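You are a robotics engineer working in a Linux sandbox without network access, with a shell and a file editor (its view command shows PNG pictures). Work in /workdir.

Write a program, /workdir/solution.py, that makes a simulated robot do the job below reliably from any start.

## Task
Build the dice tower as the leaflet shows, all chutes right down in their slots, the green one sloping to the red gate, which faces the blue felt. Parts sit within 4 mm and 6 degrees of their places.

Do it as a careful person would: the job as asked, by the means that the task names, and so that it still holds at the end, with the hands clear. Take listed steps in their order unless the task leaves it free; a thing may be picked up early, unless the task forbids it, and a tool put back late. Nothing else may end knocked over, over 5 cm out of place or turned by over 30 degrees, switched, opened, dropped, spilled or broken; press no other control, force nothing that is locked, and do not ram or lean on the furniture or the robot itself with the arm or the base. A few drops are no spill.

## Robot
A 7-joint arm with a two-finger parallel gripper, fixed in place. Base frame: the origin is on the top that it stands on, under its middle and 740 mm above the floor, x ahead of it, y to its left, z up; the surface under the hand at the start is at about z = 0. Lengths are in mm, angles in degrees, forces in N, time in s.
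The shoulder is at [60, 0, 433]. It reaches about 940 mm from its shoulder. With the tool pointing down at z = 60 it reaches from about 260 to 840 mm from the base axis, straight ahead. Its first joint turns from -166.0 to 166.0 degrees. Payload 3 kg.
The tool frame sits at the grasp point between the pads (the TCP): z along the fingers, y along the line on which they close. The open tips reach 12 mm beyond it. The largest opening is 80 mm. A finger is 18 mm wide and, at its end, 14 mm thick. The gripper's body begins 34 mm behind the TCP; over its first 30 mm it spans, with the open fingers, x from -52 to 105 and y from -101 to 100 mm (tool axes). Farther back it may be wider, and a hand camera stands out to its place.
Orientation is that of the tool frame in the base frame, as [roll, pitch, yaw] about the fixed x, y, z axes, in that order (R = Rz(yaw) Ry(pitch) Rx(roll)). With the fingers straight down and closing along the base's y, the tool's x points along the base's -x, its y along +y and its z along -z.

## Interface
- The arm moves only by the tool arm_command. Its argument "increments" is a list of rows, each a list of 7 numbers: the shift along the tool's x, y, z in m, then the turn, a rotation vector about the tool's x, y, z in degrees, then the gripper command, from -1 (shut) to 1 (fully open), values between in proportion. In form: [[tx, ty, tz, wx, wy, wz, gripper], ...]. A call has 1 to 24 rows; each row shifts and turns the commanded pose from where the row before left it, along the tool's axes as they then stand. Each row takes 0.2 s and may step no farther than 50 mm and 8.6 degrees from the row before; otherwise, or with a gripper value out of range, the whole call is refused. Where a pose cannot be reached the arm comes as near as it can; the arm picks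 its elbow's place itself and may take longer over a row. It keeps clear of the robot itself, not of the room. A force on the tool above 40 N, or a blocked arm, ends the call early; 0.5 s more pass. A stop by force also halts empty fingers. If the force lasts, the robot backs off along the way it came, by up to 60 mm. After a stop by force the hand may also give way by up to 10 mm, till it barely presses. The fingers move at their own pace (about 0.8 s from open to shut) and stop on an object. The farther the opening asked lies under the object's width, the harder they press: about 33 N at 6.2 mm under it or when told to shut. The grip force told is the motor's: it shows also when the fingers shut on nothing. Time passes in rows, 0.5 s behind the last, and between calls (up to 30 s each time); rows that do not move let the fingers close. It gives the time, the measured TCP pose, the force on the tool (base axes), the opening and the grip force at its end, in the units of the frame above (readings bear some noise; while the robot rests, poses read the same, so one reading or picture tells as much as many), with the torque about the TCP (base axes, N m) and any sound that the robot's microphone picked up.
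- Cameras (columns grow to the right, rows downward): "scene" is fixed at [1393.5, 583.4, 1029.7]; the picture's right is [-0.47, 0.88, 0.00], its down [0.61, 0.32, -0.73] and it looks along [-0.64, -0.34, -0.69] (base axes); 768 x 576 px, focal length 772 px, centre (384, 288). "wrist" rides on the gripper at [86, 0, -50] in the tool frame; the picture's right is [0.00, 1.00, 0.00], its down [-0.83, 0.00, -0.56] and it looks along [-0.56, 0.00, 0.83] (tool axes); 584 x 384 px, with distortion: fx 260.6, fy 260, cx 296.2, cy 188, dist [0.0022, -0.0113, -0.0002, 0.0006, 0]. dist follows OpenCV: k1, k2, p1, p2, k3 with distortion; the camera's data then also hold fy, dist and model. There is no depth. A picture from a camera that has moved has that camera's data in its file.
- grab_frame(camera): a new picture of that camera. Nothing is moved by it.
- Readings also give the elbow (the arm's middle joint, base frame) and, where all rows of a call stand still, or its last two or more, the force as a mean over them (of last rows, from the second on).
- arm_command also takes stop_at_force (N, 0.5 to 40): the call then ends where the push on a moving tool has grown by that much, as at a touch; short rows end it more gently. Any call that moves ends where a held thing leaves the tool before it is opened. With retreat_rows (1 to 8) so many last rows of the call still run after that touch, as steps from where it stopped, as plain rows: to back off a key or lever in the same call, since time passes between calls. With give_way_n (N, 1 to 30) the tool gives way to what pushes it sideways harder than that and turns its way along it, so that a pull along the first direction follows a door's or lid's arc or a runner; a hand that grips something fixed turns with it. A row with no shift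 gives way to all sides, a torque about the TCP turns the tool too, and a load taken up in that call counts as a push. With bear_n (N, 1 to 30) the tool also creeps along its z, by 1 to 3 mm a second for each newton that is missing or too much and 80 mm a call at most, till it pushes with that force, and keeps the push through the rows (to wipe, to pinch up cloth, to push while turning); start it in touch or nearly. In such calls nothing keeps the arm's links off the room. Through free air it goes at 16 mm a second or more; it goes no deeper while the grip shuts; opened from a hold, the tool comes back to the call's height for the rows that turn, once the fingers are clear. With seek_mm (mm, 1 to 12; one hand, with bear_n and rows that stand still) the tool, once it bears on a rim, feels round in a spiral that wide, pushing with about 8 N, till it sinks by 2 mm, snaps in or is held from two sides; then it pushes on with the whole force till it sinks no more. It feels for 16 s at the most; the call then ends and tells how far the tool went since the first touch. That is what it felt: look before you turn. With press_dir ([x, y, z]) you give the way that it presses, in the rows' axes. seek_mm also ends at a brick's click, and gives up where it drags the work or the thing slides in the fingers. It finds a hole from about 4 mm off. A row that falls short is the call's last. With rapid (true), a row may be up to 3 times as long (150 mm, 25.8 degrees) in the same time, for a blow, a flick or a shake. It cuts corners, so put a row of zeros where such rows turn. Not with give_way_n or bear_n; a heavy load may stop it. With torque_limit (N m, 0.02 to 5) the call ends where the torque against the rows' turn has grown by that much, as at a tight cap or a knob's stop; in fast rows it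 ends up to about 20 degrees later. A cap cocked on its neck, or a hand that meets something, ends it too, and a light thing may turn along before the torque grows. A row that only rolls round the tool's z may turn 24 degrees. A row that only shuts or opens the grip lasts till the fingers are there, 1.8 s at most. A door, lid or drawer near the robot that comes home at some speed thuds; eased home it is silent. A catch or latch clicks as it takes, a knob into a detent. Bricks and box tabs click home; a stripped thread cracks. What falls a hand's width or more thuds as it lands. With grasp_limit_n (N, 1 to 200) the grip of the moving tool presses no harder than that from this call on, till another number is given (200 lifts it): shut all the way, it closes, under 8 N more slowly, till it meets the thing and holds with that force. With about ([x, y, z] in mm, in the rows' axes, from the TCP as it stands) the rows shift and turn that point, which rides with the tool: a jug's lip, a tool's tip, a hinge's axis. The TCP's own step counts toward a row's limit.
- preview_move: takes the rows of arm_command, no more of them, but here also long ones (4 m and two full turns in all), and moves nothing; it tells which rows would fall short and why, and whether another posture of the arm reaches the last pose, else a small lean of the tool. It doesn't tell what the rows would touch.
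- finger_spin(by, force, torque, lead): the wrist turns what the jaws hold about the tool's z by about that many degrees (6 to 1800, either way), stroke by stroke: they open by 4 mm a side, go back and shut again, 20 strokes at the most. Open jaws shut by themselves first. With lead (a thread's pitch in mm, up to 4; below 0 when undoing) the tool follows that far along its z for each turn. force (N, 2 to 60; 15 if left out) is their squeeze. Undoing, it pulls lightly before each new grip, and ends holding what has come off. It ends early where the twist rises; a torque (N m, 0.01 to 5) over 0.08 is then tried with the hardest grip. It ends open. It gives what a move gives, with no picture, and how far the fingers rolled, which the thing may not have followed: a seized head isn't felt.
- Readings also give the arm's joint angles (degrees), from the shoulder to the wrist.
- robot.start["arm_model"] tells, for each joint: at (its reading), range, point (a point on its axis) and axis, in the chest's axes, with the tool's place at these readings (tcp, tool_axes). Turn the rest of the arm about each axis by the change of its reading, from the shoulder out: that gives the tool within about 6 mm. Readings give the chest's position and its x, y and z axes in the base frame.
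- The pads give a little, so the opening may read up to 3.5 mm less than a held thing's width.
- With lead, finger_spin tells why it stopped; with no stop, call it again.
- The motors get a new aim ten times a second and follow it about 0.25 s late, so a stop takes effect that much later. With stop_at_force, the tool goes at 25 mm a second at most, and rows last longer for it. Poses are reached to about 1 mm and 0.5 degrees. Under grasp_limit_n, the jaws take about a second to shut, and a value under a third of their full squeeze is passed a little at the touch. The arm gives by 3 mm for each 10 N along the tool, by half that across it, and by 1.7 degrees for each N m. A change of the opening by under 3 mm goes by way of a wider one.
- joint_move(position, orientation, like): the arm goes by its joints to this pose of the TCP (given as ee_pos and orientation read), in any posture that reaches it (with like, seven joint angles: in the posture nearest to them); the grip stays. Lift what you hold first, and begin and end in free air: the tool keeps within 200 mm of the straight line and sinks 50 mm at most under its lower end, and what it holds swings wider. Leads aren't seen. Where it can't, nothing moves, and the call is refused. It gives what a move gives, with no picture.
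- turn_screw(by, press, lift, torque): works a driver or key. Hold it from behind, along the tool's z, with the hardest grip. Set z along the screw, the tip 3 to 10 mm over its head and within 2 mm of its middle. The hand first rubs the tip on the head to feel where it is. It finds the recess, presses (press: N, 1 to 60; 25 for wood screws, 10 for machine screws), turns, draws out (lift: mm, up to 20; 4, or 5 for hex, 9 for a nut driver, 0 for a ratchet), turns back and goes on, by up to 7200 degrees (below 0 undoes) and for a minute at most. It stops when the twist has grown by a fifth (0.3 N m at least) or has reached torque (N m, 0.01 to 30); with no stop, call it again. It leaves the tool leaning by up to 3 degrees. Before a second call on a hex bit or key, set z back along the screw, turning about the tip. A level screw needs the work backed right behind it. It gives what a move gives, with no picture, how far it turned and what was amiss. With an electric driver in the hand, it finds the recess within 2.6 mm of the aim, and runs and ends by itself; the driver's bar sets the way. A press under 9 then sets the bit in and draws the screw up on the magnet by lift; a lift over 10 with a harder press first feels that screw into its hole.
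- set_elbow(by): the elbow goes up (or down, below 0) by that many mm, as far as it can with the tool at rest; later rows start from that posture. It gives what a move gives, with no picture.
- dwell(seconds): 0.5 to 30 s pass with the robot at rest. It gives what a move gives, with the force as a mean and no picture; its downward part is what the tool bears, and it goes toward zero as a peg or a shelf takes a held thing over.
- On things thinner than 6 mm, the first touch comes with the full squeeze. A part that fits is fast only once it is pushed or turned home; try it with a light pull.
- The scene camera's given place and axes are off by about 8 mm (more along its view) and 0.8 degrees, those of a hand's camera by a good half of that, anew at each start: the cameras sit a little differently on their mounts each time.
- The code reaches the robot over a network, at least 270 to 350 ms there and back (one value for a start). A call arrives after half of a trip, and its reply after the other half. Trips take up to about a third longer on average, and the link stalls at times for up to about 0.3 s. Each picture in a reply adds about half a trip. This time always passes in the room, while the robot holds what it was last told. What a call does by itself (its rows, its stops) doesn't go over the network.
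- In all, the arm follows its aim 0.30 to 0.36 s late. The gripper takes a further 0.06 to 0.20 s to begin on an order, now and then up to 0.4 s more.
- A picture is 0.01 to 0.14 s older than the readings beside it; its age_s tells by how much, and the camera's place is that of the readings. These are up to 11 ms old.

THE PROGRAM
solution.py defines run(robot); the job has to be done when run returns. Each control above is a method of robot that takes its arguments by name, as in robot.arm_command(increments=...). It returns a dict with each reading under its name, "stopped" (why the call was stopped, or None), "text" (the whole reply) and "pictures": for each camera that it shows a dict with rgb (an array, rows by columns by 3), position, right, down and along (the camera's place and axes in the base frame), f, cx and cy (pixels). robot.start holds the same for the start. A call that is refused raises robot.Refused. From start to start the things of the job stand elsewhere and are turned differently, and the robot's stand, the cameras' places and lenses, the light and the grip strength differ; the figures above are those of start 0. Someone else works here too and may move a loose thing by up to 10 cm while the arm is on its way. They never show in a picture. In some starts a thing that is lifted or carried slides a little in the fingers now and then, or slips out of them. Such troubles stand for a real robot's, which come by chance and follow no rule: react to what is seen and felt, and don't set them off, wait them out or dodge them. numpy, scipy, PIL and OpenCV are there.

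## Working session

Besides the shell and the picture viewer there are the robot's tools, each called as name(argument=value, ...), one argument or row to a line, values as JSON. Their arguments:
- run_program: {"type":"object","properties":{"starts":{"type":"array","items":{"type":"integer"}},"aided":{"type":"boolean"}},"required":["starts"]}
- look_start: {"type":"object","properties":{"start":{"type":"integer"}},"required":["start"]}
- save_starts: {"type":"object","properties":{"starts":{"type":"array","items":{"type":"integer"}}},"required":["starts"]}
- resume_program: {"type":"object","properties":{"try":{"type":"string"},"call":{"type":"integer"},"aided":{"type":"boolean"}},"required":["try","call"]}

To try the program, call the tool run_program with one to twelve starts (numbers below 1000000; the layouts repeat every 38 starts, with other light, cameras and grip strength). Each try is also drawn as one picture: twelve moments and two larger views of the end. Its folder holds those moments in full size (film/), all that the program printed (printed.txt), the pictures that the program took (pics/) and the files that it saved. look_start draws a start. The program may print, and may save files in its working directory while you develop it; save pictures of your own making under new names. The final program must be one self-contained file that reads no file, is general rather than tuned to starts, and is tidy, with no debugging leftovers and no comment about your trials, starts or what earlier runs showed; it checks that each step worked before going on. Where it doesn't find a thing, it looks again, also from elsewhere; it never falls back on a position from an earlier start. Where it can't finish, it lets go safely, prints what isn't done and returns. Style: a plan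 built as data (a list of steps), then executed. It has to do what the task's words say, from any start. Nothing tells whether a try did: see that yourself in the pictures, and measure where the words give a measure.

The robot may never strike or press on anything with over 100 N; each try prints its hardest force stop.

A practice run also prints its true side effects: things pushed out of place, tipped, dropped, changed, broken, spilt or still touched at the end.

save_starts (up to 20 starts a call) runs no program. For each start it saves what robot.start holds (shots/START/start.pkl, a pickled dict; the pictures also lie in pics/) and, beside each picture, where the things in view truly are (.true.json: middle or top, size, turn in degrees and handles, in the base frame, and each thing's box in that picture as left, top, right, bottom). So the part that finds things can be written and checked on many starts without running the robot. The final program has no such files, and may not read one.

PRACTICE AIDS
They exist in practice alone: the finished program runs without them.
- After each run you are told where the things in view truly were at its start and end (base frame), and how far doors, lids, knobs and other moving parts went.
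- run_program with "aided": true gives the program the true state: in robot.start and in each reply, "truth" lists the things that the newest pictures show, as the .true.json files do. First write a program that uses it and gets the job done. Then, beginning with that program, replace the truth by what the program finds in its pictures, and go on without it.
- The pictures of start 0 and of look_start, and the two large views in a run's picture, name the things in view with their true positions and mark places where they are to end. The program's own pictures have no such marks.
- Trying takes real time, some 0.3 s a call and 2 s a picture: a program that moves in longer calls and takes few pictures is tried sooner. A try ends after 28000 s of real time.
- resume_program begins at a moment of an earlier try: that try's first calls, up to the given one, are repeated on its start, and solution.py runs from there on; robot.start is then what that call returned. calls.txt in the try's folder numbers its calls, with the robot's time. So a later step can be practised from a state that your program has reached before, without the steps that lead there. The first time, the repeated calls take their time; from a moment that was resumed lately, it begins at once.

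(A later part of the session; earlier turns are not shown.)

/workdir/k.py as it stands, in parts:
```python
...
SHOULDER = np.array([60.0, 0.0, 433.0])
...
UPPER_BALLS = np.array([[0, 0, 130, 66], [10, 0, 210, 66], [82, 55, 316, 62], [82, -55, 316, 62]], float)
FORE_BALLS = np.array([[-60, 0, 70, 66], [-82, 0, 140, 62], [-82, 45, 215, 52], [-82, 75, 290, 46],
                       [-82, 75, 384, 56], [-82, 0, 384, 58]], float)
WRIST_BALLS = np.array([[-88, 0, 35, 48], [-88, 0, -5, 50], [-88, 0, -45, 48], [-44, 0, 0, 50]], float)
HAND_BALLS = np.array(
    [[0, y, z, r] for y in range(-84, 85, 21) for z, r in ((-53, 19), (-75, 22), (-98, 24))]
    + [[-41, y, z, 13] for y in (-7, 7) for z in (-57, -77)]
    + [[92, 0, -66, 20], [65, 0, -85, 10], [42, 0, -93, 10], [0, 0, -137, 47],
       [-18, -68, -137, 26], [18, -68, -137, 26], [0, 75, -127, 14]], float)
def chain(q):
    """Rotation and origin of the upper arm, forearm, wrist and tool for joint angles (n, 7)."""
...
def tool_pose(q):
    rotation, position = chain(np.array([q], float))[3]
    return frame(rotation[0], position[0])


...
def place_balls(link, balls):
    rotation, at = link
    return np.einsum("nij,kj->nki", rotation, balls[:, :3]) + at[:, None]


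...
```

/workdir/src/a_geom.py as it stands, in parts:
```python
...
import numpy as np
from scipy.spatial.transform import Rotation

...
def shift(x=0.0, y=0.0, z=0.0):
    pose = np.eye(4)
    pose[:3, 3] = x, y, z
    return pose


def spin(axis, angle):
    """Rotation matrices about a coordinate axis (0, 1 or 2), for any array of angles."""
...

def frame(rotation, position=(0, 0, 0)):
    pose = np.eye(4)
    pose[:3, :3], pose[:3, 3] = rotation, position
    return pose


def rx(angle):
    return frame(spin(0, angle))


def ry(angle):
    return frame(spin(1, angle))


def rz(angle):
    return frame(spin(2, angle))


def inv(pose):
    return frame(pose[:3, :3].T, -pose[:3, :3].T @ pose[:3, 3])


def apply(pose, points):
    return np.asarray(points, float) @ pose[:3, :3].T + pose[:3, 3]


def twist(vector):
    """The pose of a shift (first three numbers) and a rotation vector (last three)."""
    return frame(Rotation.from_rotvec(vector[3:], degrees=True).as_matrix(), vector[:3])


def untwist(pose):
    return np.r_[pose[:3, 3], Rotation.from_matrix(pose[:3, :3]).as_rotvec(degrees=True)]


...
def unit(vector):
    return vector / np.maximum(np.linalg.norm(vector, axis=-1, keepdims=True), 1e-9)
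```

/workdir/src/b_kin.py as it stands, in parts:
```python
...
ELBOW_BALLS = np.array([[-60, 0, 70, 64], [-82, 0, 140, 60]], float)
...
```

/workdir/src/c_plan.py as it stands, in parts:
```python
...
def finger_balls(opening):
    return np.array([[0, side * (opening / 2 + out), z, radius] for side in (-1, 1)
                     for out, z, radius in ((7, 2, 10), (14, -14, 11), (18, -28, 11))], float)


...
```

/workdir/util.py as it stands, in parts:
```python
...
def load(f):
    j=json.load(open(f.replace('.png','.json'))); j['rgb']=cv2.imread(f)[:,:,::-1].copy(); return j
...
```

```bash
cd /workdir; cat > src/d_kit.py <<'E'
# ---------------------------------------------------------------------------------- the kit


class Shape:
    """A solid made of prisms: its faces, which hide things, and points along its edges."""

    def __init__(self, *prisms, step=3.0):
        self.faces, samples = [], []
        for rings, pose, low, high, drawn in prisms:
            rings = [np.array(ring, float) for ring in rings]
            axis = pose[:3, 2]

            def lift(ring, level):
                return apply(pose, np.c_[ring, np.full(len(ring), level)])

            self.faces += [([lift(r, low) for r in rings], -axis), ([lift(r, high) for r in rings], axis)]
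            for index, ring in enumerate(rings):
                along = np.roll(ring, -1, 0) - ring
                area = (ring[:, 0] * along[:, 1] - ring[:, 1] * along[:, 0]).sum()
                sense = np.sign(area) * (1 if index == 0 else -1)
                out = unit(np.c_[along[:, 1], -along[:, 0], np.zeros(len(ring))]) @ pose[:3, :3].T * sense
                bottom, top = lift(ring, low), lift(ring, high)
                for i in range(len(ring)):
                    j = (i + 1) % len(ring)
                    self.faces.append(([np.array([bottom[i], bottom[j], top[j], top[i]])], out[i]))
                    convex = np.cross(out[i], out[j]) @ axis * sense * np.linalg.det(pose[:3, :3]) > 0.5
                    for kind, a, b, other in (("low", bottom[i], bottom[j], -axis), ("high", top[i], top[j], axis),
                                              ("rib" if convex else "fold", bottom[j], top[j], out[j])):
                        length = np.linalg.norm(b - a)
                        if kind in drawn and length > 3:
                            count = max(2, round((length - 1.5) / step))
                            samples += [(a + unit(b - a) * (0.75 + (k + 0.5) * (length - 1.5) / count), unit(b - a),
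                                         out[i], other) for k in range(count)]
        self.points, self.tangents, self.first_normal, self.second_normal = \
            np.array(samples, float).reshape(-1, 4, 3).transpose(1, 0, 2)
        corners = np.concatenate([rings[0] for rings, _ in self.faces])
        self.middle, self.half = (corners.max(0) + corners.min(0)) / 2, np.ptp(corners, axis=0) / 2

    def hides(self, eye, points):
        """Which points the solid hides from an eye, all in the solid's frame."""
        rays = points - eye
        reach = np.linalg.norm(rays, axis=1)
        along = np.clip(((self.middle - eye) * rays).sum(1) / reach ** 2, 0, 1)
        near = np.flatnonzero(np.linalg.norm(eye + rays * along[:, None] - self.middle, axis=1)
                              < np.linalg.norm(self.half))
        hidden = np.zeros(len(points), bool)
        for rings, normal in self.faces if len(near) else ():
            height = (eye - rings[0][0]) @ normal
            if height <= 0:
                continue
            depth = (rings[0][0] - points[near]) @ normal
            behind = near[depth > 0.05]
            if not len(behind):
                continue
            hits = eye + rays[behind] * (height / (height + depth[depth > 0.05]))[:, None]
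            u, v = np.delete(np.arange(3), np.abs(normal).argmax())
            a, b = np.concatenate(rings), np.concatenate([np.roll(r, -1, 0) for r in rings])
            hu, hv = hits[:, u, None], hits[:, v, None]
            spans = (a[:, v] > hv) != (b[:, v] > hv)
            slope = (b[:, u] - a[:, u]) / np.where(a[:, v] == b[:, v], 1, b[:, v] - a[:, v])
            hidden[behind] |= (spans & (hu < a[:, u] + (hv - a[:, v]) * slope)).sum(1) % 2 == 1
        return hidden


def oblong(x0, x1, y0, y1):
    return [(x0, y0), (x1, y0), (x1, y1), (x0, y1)]


def slab(outline, low, high, *holes, drawn=("high",)):
    return [outline, *holes], np.eye(4), low, high, drawn


def plate(outline, *holes):
    """An upright plate 5 mm thick: x along its width, z up from its foot."""
    return [outline, *holes], rx(90), -2.5, 2.5, ("low", "high", "rib")


def tee(width, foot_width, foot, height):
    w, f = width / 2, foot_width / 2
    return [(-w, height), (-w, foot), (-f, foot), (-f, 0), (f, 0), (f, foot), (w, foot), (w, height)]


WALL_HEIGHT, TAB = 174.0, 20.0
WALL_OFFSET = 30.8                         # from the tower's axis to the middle of each wall
TOWER = shift(-55, 0, 8)                   # foot of the tower in the base's frame; x points to the felt
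SLOT_WIDTH = 6.0
# The sloping slots of a side wall: x and z of the blind end, and the side that they open to.
SLOTS = {"low": (-0.5, 49.7, -1), "middle": (6.3, 102.7, 1), "top": (-6.0, 144.2, -1)}


def slot_frame(name):
    """The blind end of a slot in its wall's frame: z up the slot, x across the wall's thickness."""
    x, z, side = SLOTS[name]
    return shift(x, 0, z) @ ry(45 * side) @ rz(90)


def slot_outline(name):
    """Corners of a slot from its lower lip to the top of its lead-in."""
    x, z, side = SLOTS[name]
    half, run = SLOT_WIDTH / 2 * np.sqrt(0.5), 28 - side * x
    return [(28 * side, z + run - 2 * half), (x + side * half, z - half), (x - side * half, z + half),
            (22 * side, z + run - 6 + 2 * half), (28 * side, z + run + 2 * half + 2)]


def side_wall_outline():
    corners = tee(56, 40, TAB, WALL_HEIGHT)
    return (corners[:1] + slot_outline("top")[::-1] + slot_outline("low")[::-1] + corners[1:7]
            + slot_outline("middle") + corners[7:])


def base_shape():
    cx, w = TOWER[0, 3], 3.15
    slots = [oblong(cx - 20.5, cx + 20.5, s * WALL_OFFSET - w, s * WALL_OFFSET + w) for s in (-1, 1)]
    slots += [oblong(cx + s * WALL_OFFSET - w, cx + s * WALL_OFFSET + w, -25.5, 25.5) for s in (-1, 1)]
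    return Shape(slab(oblong(-104.7, 104.7, -49.7, 49.7), 0, 27.5, oblong(-10.2, 99.1, -44.1, 44.1), *slots), step=4)


def crown_shape():
    spans = ((-39, -28), (-13, 13), (28, 39))
    merlons = [slab(oblong(*sx, *sy), 20, 30, drawn=("high", "rib"))
               for sx, sy in itertools.product(spans, spans) if not sx == sy == spans[1]]
    return Shape(slab(oblong(-39, 39, -39, 39), 12, 20, oblong(-28, 28, -28, 28), drawn=("low", "rib")),
                 slab(oblong(-39, 39, -39, 39), 0, 12, oblong(-34, 34, -34, 34), drawn=("low", "rib")),
                 *merlons, step=4)


GATE = [(-17, 22), (17, 22)] + [(17 * np.cos(a), 46 + 17 * np.sin(a)) for a in np.linspace(0, np.pi, 9)]
SIDE_WALL = Shape(plate(side_wall_outline()))
RED_WALL = Shape(plate(tee(66, 50, TAB, WALL_HEIGHT), GATE))
BLUE_WALL = Shape(plate(tee(66, 50, TAB, WALL_HEIGHT)))
LONG_CHUTE = Shape(plate(tee(74, 55, 34, 68)), step=2)
SHORT_CHUTE = Shape(plate(tee(74, 55, 14, 41)), step=2)
BASE = base_shape()
CROWN = crown_shape()
TRAY_FLOOR = 8.4
TRAY_RIM = slab(oblong(-125, 125, -130, 130), 0, 12, oblong(-120, 120, -125, 125))
CHUTE_TRAY = Shape(TRAY_RIM, slab(oblong(19, 91, -78, 88), 8, 18), slab(oblong(-87, -23, -78, 18), 8, 26), step=8)
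WALL_TRAY = Shape(TRAY_RIM, slab(oblong(-92, -18, -78, 18), 8, 26), step=8)
BOARD = shift(0, -96, 0) @ rx(-27)          # the leaflet's sheet in the leaflet's frame
LEAFLET = Shape(([oblong(-210, 210, 0, 297)], BOARD @ rx(90), -3, 0, ("high",)), step=12)


E
cat > src/e_vision.py <<'E'
# --------------------------------------------------------------------------------- pictures

MOUNT = shift(86.1, 0, -50.2) @ ry(-34.2) @ rz(90)      # the wrist camera's nominal place on the tool


def ramp(value, low, high):
    return np.clip((value - low) / (high - low), 0, 1)


def log_colour(rgb):
    """Log brightness, and log red and blue against green."""
    level = np.log(cv2.GaussianBlur(rgb, (0, 0), 0.7) + 6)
    return np.stack([level.mean(2), level[..., 0] - level[..., 1], level[..., 2] - level[..., 1]], 2)


def table_colour(rgb):
    colour = log_colour(rgb).reshape(-1, 3)
    warm = colour[:, 1] - colour[:, 2]
    bright = colour[:, 0] > np.percentile(colour[:, 0], 30)
    return np.median(colour[bright & (warm > 0.28) & (warm < 0.7)], 0)


class Picture:
    """A picture with its camera. `tool` is the tool's pose, for pictures from the wrist."""

    def __init__(self, data, correction, q, opening, on_wrist, white=None):
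        self.rgb = np.asarray(data["rgb"], np.float32)
        axes = Rotation.from_matrix(np.array([data["right"], data["down"], data["along"]]).T).as_matrix()
        self.given = frame(axes, data["position"])
        self.correction, self.q, self.opening = correction, q, opening
        self.tool = self.given @ inv(MOUNT) if on_wrist else None
        self.focal = np.array([data["f"], data.get("fy", data["f"])])
        self.centre = np.array([data["cx"], data["cy"]]) - 0.5
        self.lens = data.get("dist", np.zeros(5))
        self.white = table_colour(self.rgb) if white is None else white
        self.free = self.unobstructed()
        self.maps = None

    @property
    def pose(self):
        return self.given @ self.correction

    def project(self, points):
        local = (points - self.pose[:3, 3]) @ self.pose[:3, :3]
        x, y = (np.clip(local[..., i] / np.maximum(local[..., 2], 1), -2, 2) for i in (0, 1))
        k1, k2, p1, p2, k3 = self.lens
        r2 = x * x + y * y
        scale = 1 + r2 * (k1 + r2 * (k2 + r2 * k3))
        bent = np.stack([x * scale + 2 * p1 * x * y + p2 * (r2 + 2 * x * x),
                         y * scale + p1 * (r2 + 2 * y * y) + 2 * p2 * x * y], -1)
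        return np.where(local[..., 2:] > 1, bent * self.focal + self.centre, -99)

    def unobstructed(self):
        """1 where the picture shows the room, 0 on the robot and along the border."""
        free = np.zeros(self.rgb.shape[:2], np.uint8)
        free[3:-3, 3:-3] = 1
        if self.tool is not None:
            for side, sections in itertools.product((-1, 1), (((10, -1, 15), (-11, -1, 15)),
                                                               ((-9, 4, 16), (-27, 10, 28), (-45, 10, 28)))):
                corners = [(x, side * (self.opening / 2 + y), z) for z, *ys in sections for y in ys for x in (-11, 11)]
                hull = cv2.convexHull(self.project(apply(self.tool, corners)).round().astype(np.int32))
                cv2.fillConvexPoly(free, hull, 0)
            return free
        upper, fore, wrist, tool, elbow = chain(np.array([self.q]))
        column = (np.eye(3)[None], SHOULDER[None] * [1, 1, 0])
        for link, balls in ((upper, UPPER_BALLS), (elbow, ELBOW_BALLS), (fore, FORE_BALLS), (wrist, WRIST_BALLS),
                            (tool, np.r_[HAND_BALLS, finger_balls(self.opening)]),
                            (column, np.array([[0, 0, z, 80.0] for z in range(150, 500, 70)]))):
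            centres = place_balls(link, balls)[0]
            depths = np.maximum((centres - self.pose[:3, 3]) @ self.pose[:3, 2], 50)
            for at, radius in zip(self.project(centres), (balls[:, 3] + 18) * self.focal[0] / depths):
                cv2.circle(free, tuple(int(v) for v in at), int(radius), 0, -1)
        return free

    def index(self, pixels):
        height, width = self.free.shape
        return (np.clip(pixels[..., 1] + 0.5, 0, height - 1).astype(int),
                np.clip(pixels[..., 0] + 0.5, 0, width - 1).astype(int))

    def colours(self):
        """How well each pixel fits each name in COLOURS, judged against the table's wood."""
        if self.maps is None:
            light, red, blue = np.moveaxis(log_colour(self.rgb) - self.white + [0, 0.16, -0.25], 2, 0)
            neutral = 1 - ramp(np.abs(red - blue), 0.2, 0.32)
            maps = {"blue": ramp(blue - red, 0.3, 0.5), "green": ramp(np.minimum(-red, 0.1 - blue), 0.1, 0.25),
                    "yellow": ramp(-blue, 0.45, 0.65) * ramp(red, -0.1, 0.05) * (1 - ramp(red, 0.4, 0.55)),
                    "red": ramp(red + 0.4 * blue, 0.3, 0.5)}
            neutral = neutral * (1 - maps["green"])
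            maps["wood"] = ramp(red - blue, 0.16, 0.3) * (1 - maps["yellow"]) * (1 - maps["red"])
            maps["brown"] = maps["wood"] * ramp(red, 0.17, 0.24)
            maps["table"] = maps["wood"] - maps["brown"]
            around = cv2.blur(light, (25, 25))
            maps["grey"] = neutral * (1 - ramp(light, -0.25, 0.05))
            maps["white"] = neutral * ramp(light, -0.35, 0.05)
            maps["stone"] = neutral * np.maximum(ramp(light, -0.3, 0), ramp(light - around, 0.05, 0.25))
            maps["dark"] = ramp(cv2.blur(light, (11, 11)) - light, 0.02, 0.2)
            self.maps = np.stack([maps[name] for name in COLOURS]).astype(np.float32)
        return self.maps


# ------------------------------------------------------------- finding things by their colours

COLOURS = ("blue", "green", "yellow", "red", "wood", "brown", "table", "grey", "white", "stone", "dark")


def grid(xs, ys, zs):
    return np.array(list(itertools.product(*(np.atleast_1d(v) for v in (xs, ys, zs)))), float)


def border(x, y, z, count=5):
    """Points round a rectangle of given half sizes."""
    share = np.linspace(-0.85, 0.85, count)
    return np.r_[grid(share * x, (-y, y), z), grid((-x, x), share * y, z)]


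class Sign:
    """How a thing looks: groups of (colour, weight, points). A weight below 0 speaks against it there.

    The first group's points also serve to pick the places worth trying.
    """

    def __init__(self, *groups, turns=360):
        self.turns = turns
        self.key = COLOURS.index(groups[0][0]), groups[0][2].mean(0)
        self.points = np.concatenate([points for _, _, points in groups])
        self.colours = np.concatenate([[COLOURS.index(name)] * len(points) for name, _, points in groups])
        self.weights = np.concatenate([[weight / len(points)] * len(points) for _, weight, points in groups])

    def match(self, places, pictures):
        """For places (x, y, z, yaw): how well the pictures agree, 0 to 1; what none shows counts for little."""
        out = []
        for part in np.array_split(places, 1 + len(places) // 2000):
            points = np.einsum("nij,kj->nki", spin(2, part[:, 3]), self.points) + part[:, None, :3]
            total, seen = 0.0, 0.0
            for picture in pictures:
                at = picture.index(picture.project(points))
                value = picture.colours()[(self.colours, *at)]
                total = total + np.where(self.weights < 0, 1 - value, value) * picture.free[at]
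                seen = seen + picture.free[at]
            agreement = np.where(seen > 0, total / np.maximum(seen, 1), np.where(self.weights < 0, 0.6, 0.3))
            out.append(agreement @ np.abs(self.weights) / np.abs(self.weights).sum())
        return np.concatenate(out)

    def spot(self, pictures, around, radius, levels=(0.0,), step=10.0, allowed=None):
        """The pose within a radius of a place that fits the pictures best, and how well."""
        colour, key = self.key
        span = np.arange(-radius, radius + 1, step)
        cells = grid(around[0] + span, around[1] + span, levels[0] + key[2])
        strength = 0
        for picture in pictures:
            at = picture.index(picture.project(cells))
            strength = np.maximum(strength, cv2.dilate(picture.colours()[colour], np.ones((5, 5)))[at] * picture.free[at])
        cells = cells[strength > 0.5]
        cells = cells[::1 + len(cells) // 1500]
        yaws = np.arange(0, self.turns, 7.5)
        places = np.c_[np.repeat(cells, len(yaws), 0), np.tile(yaws, len(cells))]
        places[:, :3] -= spin(2, places[:, 3]) @ key
        if allowed is not None:
            places = places[allowed(places)]
        if not len(places):
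            return None, 0.0
        rng = np.random.default_rng(0)
        for spread in (0.6, 0.35, 0.2, 0.1):
            best = places[np.argsort(-self.match(places, pictures))[:40]]
            places = np.repeat(best, 25, 0) + rng.normal(0, spread, (len(best) * 25, 4)) * [step, step, 0, 7.5]
            places[:, 2] = rng.choice(levels, len(places))
            places = np.r_[best, places]
        quality = self.match(places, pictures)
        best = places[quality.argmax()]
        return shift(*best[:3]) @ rz(best[3]), quality.max()


def span(half, count):
    return np.linspace(-half, half, count)


def on_board(xs, heights):
    return apply(BOARD, grid(xs, 0, heights))


SIGNS = {
    "leaflet": Sign(("blue", 1, on_board(130 + span(28, 3), 68 + span(22, 3))),
                    ("white", 2, np.r_[on_board(span(200, 9), (6, 287)), on_board((-203, 203), span(130, 7) + 148)]),
                    ("white", 1, on_board(span(180, 6), span(110, 4) + 148)),
                    ("yellow", 0.3, on_board(55 + span(8, 2), 68 + span(10, 2))),
                    ("white", -2, np.r_[on_board(span(200, 7), 312), on_board((-224, 224), span(130, 6) + 148)]),
                    ("wood", 1, grid(span(200, 9), -108, 0))),
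    "base": Sign(("blue", 3, grid(45 + span(44, 6), span(34, 5), 10)),
                 ("brown", 2, np.r_[border(42, 45, 28), grid(span(15, 2), span(15, 2), 28)] + TOWER[:3, 3] * X),
                 ("wood", 1, np.r_[grid(45 + span(50, 6), (-48, 48), 28), grid(103, span(40, 4), 28)]),
                 ("dark", 1, np.r_[grid(span(15, 4), (-31, 31), 27), grid((-31, 31), span(20, 4), 27)] - 55 * X),
                 ("table", 1.5, border(116, 61, 14, 7))),
    "chute tray": Sign(("green", 1.5, grid(55 + span(28, 4), 75, (48, 58, 68))),
                       ("yellow", 2, grid(55 + span(30, 5), (5, -65), (30, 42))),
                       ("wood", 1, grid(55 + span(22, 3), (40, -30), 18)),
                       ("grey", 1.5, border(108, 113, 8)), ("wood", 1.5, border(136, 141, 4))),
    "wall tray": Sign(("red", 2, grid(-55 + span(26, 4), -65, (80, 100, 155, 175))),
                      ("blue", 1.5, grid(-55 + span(26, 4), 5, (100, 155, 165, 175))),
                      ("grey", 1.5, border(108, 113, 8)), ("wood", 1.5, border(136, 141, 4))),
    "crown": Sign(("stone", 3, np.r_[border(33.5, 33.5, 27, 7), grid((-33, 33), (-33, 33), 29)]),
                  ("stone", -1.5, grid(span(13, 3), span(13, 3), 16)),
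                  ("stone", -2, border(51, 51, 16)), turns=90),
}


# ---------------------------------------------------------------- measuring things by their edges


class Thing:
    """A solid in the room. While it is held, its pose is given in the tool's frame."""

    def __init__(self, name, shape, pose=None):
        self.name, self.shape, self.pose, self.held = name, shape, pose, False

    def seen_at(self, picture):
        if not self.held:
            return self.pose
        return (tool_pose(picture.q) if picture.tool is None else picture.tool) @ self.pose

    def box(self, margin=0.0):
        return self.pose @ shift(*self.shape.middle), self.shape.half + margin


Edges = namedtuple("Edges", "offsets strengths by_thing by_camera pixels normals")


def find_edges(picture, thing, others, pivot, reach):
    """Looks across a thing's visible edges for steps in colour, up to `reach` pixels to either side."""
    shape, pose, camera = thing.shape, thing.seen_at(picture), picture.pose
    eye = apply(inv(pose), camera[:3, 3])
    sight = unit(eye - shape.points)
    facing = np.stack([(sight * shape.first_normal).sum(1), (sight * shape.second_normal).sum(1)])
    points = apply(pose, shape.points)
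    pixels = picture.project(points)
    tangents = picture.project(points + shape.tangents @ pose[:3, :3].T * 0.5) - pixels
    scale = picture.focal[0] / np.linalg.norm(eye - shape.points, axis=1)
    sliver = (facing.min(0) > 0) & (facing.min(0) * 5 * scale < 2)
    keep = np.flatnonzero((facing.max(0) > 0) & ~sliver & (picture.free[picture.index(pixels)] > 0)
                          & (np.linalg.norm(tangents, axis=1) > 0.12 * scale))
    for other in [thing] + [o for o in others if o is not thing and o.pose is not None]:
        to_other = inv(other.seen_at(picture))
        keep = keep[~other.shape.hides(apply(to_other, camera[:3, 3]), apply(to_other, points[keep]))]
    if not len(keep):
        return None
    points, pixels, tangents = points[keep], pixels[keep], unit(tangents[keep])
    normals = np.c_[-tangents[:, 1], tangents[:, 0]]

    across = np.arange(-reach - 1, reach + 1.01, 0.5)
    at = (pixels[:, None, None] + across[:, None, None] * normals[:, None, None]
          + np.array([-1.2, 0, 1.2])[:, None] * tangents[:, None, None]).astype(np.float32)
    flat = at.reshape(len(keep), -1, 2)
    profile = cv2.remap(picture.rgb, flat[..., 0], flat[..., 1], cv2.INTER_CUBIC, borderMode=cv2.BORDER_REPLICATE)
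    profile = profile.reshape(len(keep), len(across), 3, 3).mean(2)
    step = np.linalg.norm(profile[:, 2:] - profile[:, :-2], axis=2)
    before, here, after = step[:, :-2], step[:, 1:-1], step[:, 2:]
    offsets = across[2:-2] + 0.25 * (before - after) / np.minimum(before - 2 * here + after, -1e-6)
    contrast = here / (profile[:, 2:-2].mean(2) + 40)
    strengths = contrast ** 2 / (contrast ** 2 + 0.07 ** 2) * ((here >= before) & (here > after))
    strengths *= picture.free[picture.index(at[:, 2:-2, 1])]
    order = np.argsort(-strengths, axis=1)[:, :int(2 + reach / 2)]
    offsets, strengths = np.take_along_axis(offsets, order, 1), np.take_along_axis(strengths, order, 1)

    local = apply(inv(camera), points)
    slope = np.c_[normals * picture.focal, -(normals * picture.focal * local[:, :2]).sum(1) / local[:, 2]] / local[:, 2:]
    own = slope @ camera[:3, :3].T @ pose[:3, :3]
    return Edges(np.where(strengths > 0, offsets, 99), strengths,
                 np.c_[own, np.radians(np.cross(shape.points[keep] - pivot, own))],
                 -np.c_[slope, np.radians(np.cross(local, slope))], pixels, normals)


def gather(pictures, thing, others, pivot, reach):
    found = [e for e in (find_edges(p, thing, others, pivot, reach) for p in pictures) if e is not None]
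    return Edges(*map(np.concatenate, zip(*found))) if found else None


def agreement(edges, moves, width):
    """How well the steps found agree with edges moved by so many pixels (rows: proposals)."""
    table = np.arange(-64, 64.01, 0.25)
    value = (edges.strengths[:, None] * np.exp(-0.5 * ((table[:, None] - edges.offsets[:, None]) / width) ** 2)).max(2)
    column = np.clip((moves + 64.125) * 4, 0, len(table) - 1).astype(int)
    return value[np.arange(len(value)), column].mean(1)


def search(edges, doubt):
    """The change of pose, within the doubt about it, that lays most edges on steps."""
    rng = np.random.default_rng(0)
    pick = rng.permutation(len(edges.offsets))[:500]
    edges = Edges(*(field[pick] for field in edges))
    tries = np.r_[np.zeros((1, 6)), rng.normal(0, 1.2, (5000, 6))]
    size = np.sqrt(np.mean((edges.by_thing * doubt) ** 2, 0)) + 1e-6
    for width in (2.2, 1.5, 1.0, 0.7, 0.6):
        value = agreement(edges, tries * doubt @ edges.by_thing.T, width) - 0.002 * (tries ** 2).sum(1)
        best = tries[np.argsort(-value)[:40]]
        tries = np.r_[best, np.repeat(best, 50, 0) + rng.normal(0, 1, (2000, 6)) * np.minimum(0.5, 0.5 * width / size)]
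    return best[0] * doubt


def nearest_steps(edges, moves, width):
    """For each edge point: the miss to its likeliest step, and the weight that it deserves."""
    miss = edges.offsets - moves[:, None]
    weight = edges.strengths / (1 + (miss / width) ** 2) ** 2
    best = weight.argmax(1)[:, None]
    return np.take_along_axis(miss, best, 1)[:, 0], np.take_along_axis(weight, best, 1)[:, 0]


Fit = namedtuple("Fit", "quality count moved spread")


def fit(pictures, thing, others, doubt, pivot=(0, 0, 0)):
    """Moves a thing to where its edges are seen; `doubt` is how far off it may be along and round its axes."""
    doubt, pivot = np.array(doubt, float) + 1e-4, np.array(pivot, float)
    start, total = thing.pose @ shift(*pivot), np.zeros(6)
    edges = gather(pictures, thing, others, pivot, 2)
    if edges is None:
        return Fit(0.0, 0, total, doubt)
    reach = np.percentile(np.linalg.norm(edges.by_thing * doubt, axis=1), 90) * 2.5
    for rounds in ((min(reach, 40), 6) if reach > 12 else (reach,) if reach > 1.5 else ()):
        edges = gather(pictures, thing, others, pivot, int(rounds + 2))
        if edges is not None:
            total += search(edges, doubt * min(1, rounds / reach))
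            thing.pose = start @ twist(total) @ shift(*-pivot)
    for width in (1.2, 0.8):
        edges = gather(pictures, thing, others, pivot, 4)
        if edges is None:
            return Fit(0.0, 0, total, doubt)
        change = np.zeros(6)
        for _ in range(8):
            miss, weight = nearest_steps(edges, edges.by_thing @ change, width)
            information = edges.by_thing.T * weight @ edges.by_thing + np.diag(doubt ** -2)
            change += np.linalg.solve(information, edges.by_thing.T @ (weight * miss) - (total + change) / doubt ** 2)
        total += change
        thing.pose = start @ twist(total) @ shift(*-pivot)
    quality = agreement(edges, (edges.by_thing @ change)[None], 0.8)[0]
    return Fit(quality, len(miss), total, np.sqrt(np.diag(np.linalg.inv(information))))


def calibrate(pictures, thing, correction):
    """Finds the camera's true place on its mount, together with a thing that stands on the table."""
    doubt = np.array([6, 6, 9, 0.6, 0.6, 0.6, 30, 30, 0.02, 0.005, 0.005, 10])
    rough = []
    for picture in pictures:
        single = Thing(thing.name, thing.shape, thing.pose)
        fit([picture], single, [], (7, 7, 7, 0.4, 0.4, 2))
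        rough.append(inv(picture.pose) @ single.pose)

    def mismatch(x):
        place = thing.pose @ twist(x[6:])
        return np.r_[np.concatenate([untwist(inv(place) @ p.given @ twist(x[:6]) @ seen) * [1, 1, 1, 2, 2, 2]
                                     for p, seen in zip(pictures, rough)]), 0.5 * x / doubt]

    x = least_squares(mismatch, np.zeros(12), loss="soft_l1").x
    correction[:] = twist(x[:6])
    thing.pose = thing.pose @ shift(x[6], x[7]) @ rz(x[11])
    for width in (2.0, 1.2, 0.8, 0.8):
        edges = gather(pictures, thing, [], np.zeros(3), 5)
        slopes = np.c_[edges.by_camera, edges.by_thing]
        known, change = np.r_[untwist(correction), np.zeros(6)], np.zeros(12)
        for _ in range(8):
            miss, weight = nearest_steps(edges, slopes @ change, width)
            change += np.linalg.solve(slopes.T * weight @ slopes + np.diag(doubt ** -2),
                                      slopes.T @ (weight * miss) - (known + change) / doubt ** 2)
        correction[:] = correction @ twist(change[:6])
        thing.pose = thing.pose @ shift(*change[6:8]) @ rz(change[11])
    return [fit([p], Thing(thing.name, thing.shape, thing.pose), [], np.zeros(6)).quality for p in pictures]


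E
sed -i 's/^from scipy.spatial.transform import Rotation/from scipy.optimize import least_squares\nfrom scipy.spatial.transform import Rotation/' src/a_geom.py
cat > mk.sh <<'E'
cd /workdir; cat src/[a-z]_*.py > k.py
E
sh mk.sh; cat > t_spot.py <<'E'
from k import *
import pickle,json,time,sys
np.set_printoptions(precision=1,suppress=True,linewidth=200)
print(MOUNT)
def truth(s):
    T={}
    for c in('scene','wrist'):
        for t in json.load(open(f'shots/{s}/pics/000_{c}.true.json'))['things']: T[t['name']]=shift(*t['centre'][:2])@rz(t['yaw'])
    o={'leaflet':T.get('dice tower leaflet'),'base':T['tower base'],'crown':T['tower crown'],'wall tray':T['red gate wall']@shift(55,65)}
    o['chute tray']=T['long chute']@shift(-55,-75) if 'long chute' in T else T['short chute']@shift(-55,65)
    return o
if __name__=='__main__':
  for s in range(38):
    d=pickle.load(open(f'shots/{s}/start.pkl','rb')); t0=time.time()
    P=Picture(d['pictures']['scene'],np.eye(4),np.array(d['joint angles']),80,False); T=truth(s); out=f'{s:2d}'
    lf=None
    for n,sg in SIGNS.items():
        pose,q=sg.spot([P],(400,0),900,levels=(0,8) if n=='crown' else (0,))
        if n=='leaflet' and pose is not None:
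            cv2.fillConvexPoly(P.free,cv2.convexHull(P.project(apply(pose,on_board((-215,215),(0,305)))).astype(np.int32)),0)
        if pose is None: out+=f' | {n} none'; continue
        if T[n] is None: out+=f' | {n[:5]} {q:.2f}   ?    ?'; continue
        e=untwist(inv(T[n])@pose); out+=f' | {n[:5]} {q:.2f} {np.hypot(*e[:2]):3.0f} {(e[5]+sg.turns/2)%sg.turns-sg.turns/2:4.0f}'
    print(out,round(time.time()-t0,1),flush=True)
E
python3 t_spot.py
```

```text
[[  0.   -0.8  -0.6  86.1]
 [  1.    0.    0.    0. ]
 [  0.   -0.6   0.8 -50.2]
 [  0.    0.    0.    1. ]]
 0 | leafl 0.89  22    0 | base 0.86  20   -0 | chute 0.98  20    3 | wall  0.96  22   -5 | crown 0.99  14    1 4.6
 1 | leafl 0.62 188  -46 | base 0.49 750 -121 | chute 0.99  11   -3 | wall  1.00  11   -2 | crown 0.81 769  -11 1.9
 2 | leafl 0.78  15    0 | base 1.00  18    1 | chute 0.96  13    1 | wall  0.99  18   -3 | crown 0.78 699   18 2.3
 3 | leafl 0.76  34   -3 | base 0.94  14    2 | chute 0.85  22    1 | wall  0.99  12    1 | crown 0.80 1088  -16 2.1
 4 | leafl 0.82   ?    ? | base 1.00  10   -0 | chute 0.79   8   -1 | wall  1.00   8    0 | crown 0.75 930  -12 3.4
 5 | leafl 0.68  12    0 | base 0.99  16    0 | chute 0.98  22    5 | wall  0.97  17   -2 | crown 0.84 1050   41 3.6
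 6 | leafl 0.62 156  -42 | base 0.50  21    4 | chute 0.97   4    1 | wall  0.99  14   -2 | crown 0.82 1083   13 2.2
 7 | leafl 0.84   ?    ? | base 0.78  19   -2 | chute 0.92  16   -1 | wall  0.67  25   -3 | crown 0.70 904   -1 2.1
 8 | leafl 0.65 277 -168 | base 0.56  18   -1 | chute 0.72  23   -5 | wall  0.63  14   -1 | crown 0.74 420  -37 5.2
 9 | leafl 0.79   ?    ? | base 0.89   8    1 | chute 0.98   6   -2 | wall  0.80   9   -5 | crown 0.87  11    1 6.9
10 | leafl 0.74  42    2 | base 1.00  36   -1 | chute 0.93  30    2 | wall  1.00  39    3 | crown 0.81 1049  -17 3.5
11 | leafl 0.83   ?    ? | base 1.00  14   -0 | chute 0.98  15    3 | wall  1.00   8   -2 | crown 0.82 569   -3 2.6
12 | leafl 0.80  17   -1 | base 1.00  18   -1 | chute 0.98  15   -1 | wall  0.97  26   -1 | crown 0.79 1000  -33 4.2
13 | leafl 0.75   ?    ? | base 1.00   6    3 | chute 0.87  11    1 | wall  0.50 365  145 | crown 0.77 846   -3 3.1
14 | leafl 0.76   ?    ? | base 1.00   9    1 | chute 0.99  10    1 | wall  0.72  11    4 | crown 0.88   9    3 3.9
15 | leafl 0.77  30    1 | base 1.00  23    1 | chute 0.94  28   -2 | wall  1.00  17   -1 | crown 0.78 1383   28 7.0
16 | leafl 0.73   ?    ? | base 0.67  16   -2 | chute tray none | wall  0.99  27   -2 | crown 0.94  27   10 2.0
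17 | leafl 0.89   ?    ? | base 1.00   7   -0 | chute 0.91  10    3 | wall  0.99   7    4 | crown 0.82 1064  -23 2.1
18 | leafl 0.74  33   -0 | base 0.98  12   -1 | chute 0.96   8   -1 | wall  1.00   8    4 | crown 0.77 903    1 2.8
19 | leafl 0.81  37   -4 | base 0.90  27   -2 | chute 0.98  41   -0 | wall  0.94  23   -2 | crown 1.00  21    2 5.4
20 | leafl 0.88   ?    ? | base 0.94  27    1 | chute 0.99  28    1 | wall  0.96  23   -0 | crown 1.00  23   -0 2.3
21 | leafl 0.87   ?    ? | base 1.00  12    0 | chute 0.98  10    1 | wall  0.92  18    7 | crown 0.81 910   13 3.8
22 | leafl 0.88   ?    ? | base 1.00  21    1 | chute 0.89  20    1 | wall  1.00  21   -1 | crown 0.85 1252   26 4.4
23 | leafl 0.88   ?    ? | base 1.00  24   -1 | chute 0.92  27    2 | wall  1.00  26   -1 | crown 0.83  35    7 2.1
24 | leafl 0.83  18    1 | base 0.96   8    0 | chute 0.93  12    1 | wall  1.00  13    3 | crown 0.98  13   -0 2.8
25 | leafl 0.70   ?    ? | base 0.57 552   99 | chute 0.99  24   -0 | wall  0.71  32   -1 | crown 0.78 923   19 4.0
26 | leafl 0.80   ?    ? | base 0.87  14   -1 | chute 0.98  16   -1 | wall  0.89  12   -5 | crown 0.96   5   -1 9.5
27 | leafl 0.57 234  -67 | base 0.56  23   13 | chute 0.97  18   -1 | wall  0.98   7   -3 | crown 0.99   6   -1 4.2
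28 | leafl 0.79  11    1 | base 1.00   6   -1 | chute 0.97   5    1 | wall  1.00   6    1 | crown 0.78 455  -31 5.8
29 | leafl 0.80  41   -2 | base 1.00  17    1 | chute 0.79  14   -0 | wall  1.00  19    1 | crown 0.76 998   45 5.7
30 | leafl 0.86   8   -1 | base 0.89  18   -1 | chute 0.92   9   -1 | wall  1.00  21   -3 | crown 0.78 858   -8 3.5
31 | leafl 0.74   9   -2 | base 0.89  10   -2 | chute 0.98  16   -3 | wall  0.91   3   -4 | crown 0.85 982   17 7.5
32 | leafl 0.83   ?    ? | base 0.85  12    0 | chute 0.99  13    1 | wall  0.92  14   -3 | crown 0.86 826  -34 8.6
33 | leafl 0.87   ?    ? | base 1.00  35    1 | chute 0.95  34    0 | wall  0.99  35   -2 | crown 0.91  39   -1 5.9
34 | leafl 0.74   7   -1 | base 1.00  11   -2 | chute 0.97   8   -1 | wall  0.99  14   -4 | crown 0.78 1003  -18 6.8
35 | leafl 0.83   ?    ? | base 1.00  15   -0 | chute 0.68  23   -2 | wall  1.00   8    1 | crown 0.85 1213   26 5.5
36 | leafl 0.85   ?    ? | base 1.00   8    0 | chute 0.94  11   -1 | wall  1.00   5    3 | crown 0.78 972   32 4.0
37 | leafl 0.79  23   -1 | base 0.89  18    4 | chute 0.97  23    3 | wall  0.94  16    5 | crown 0.98  11   -3 12.6
```

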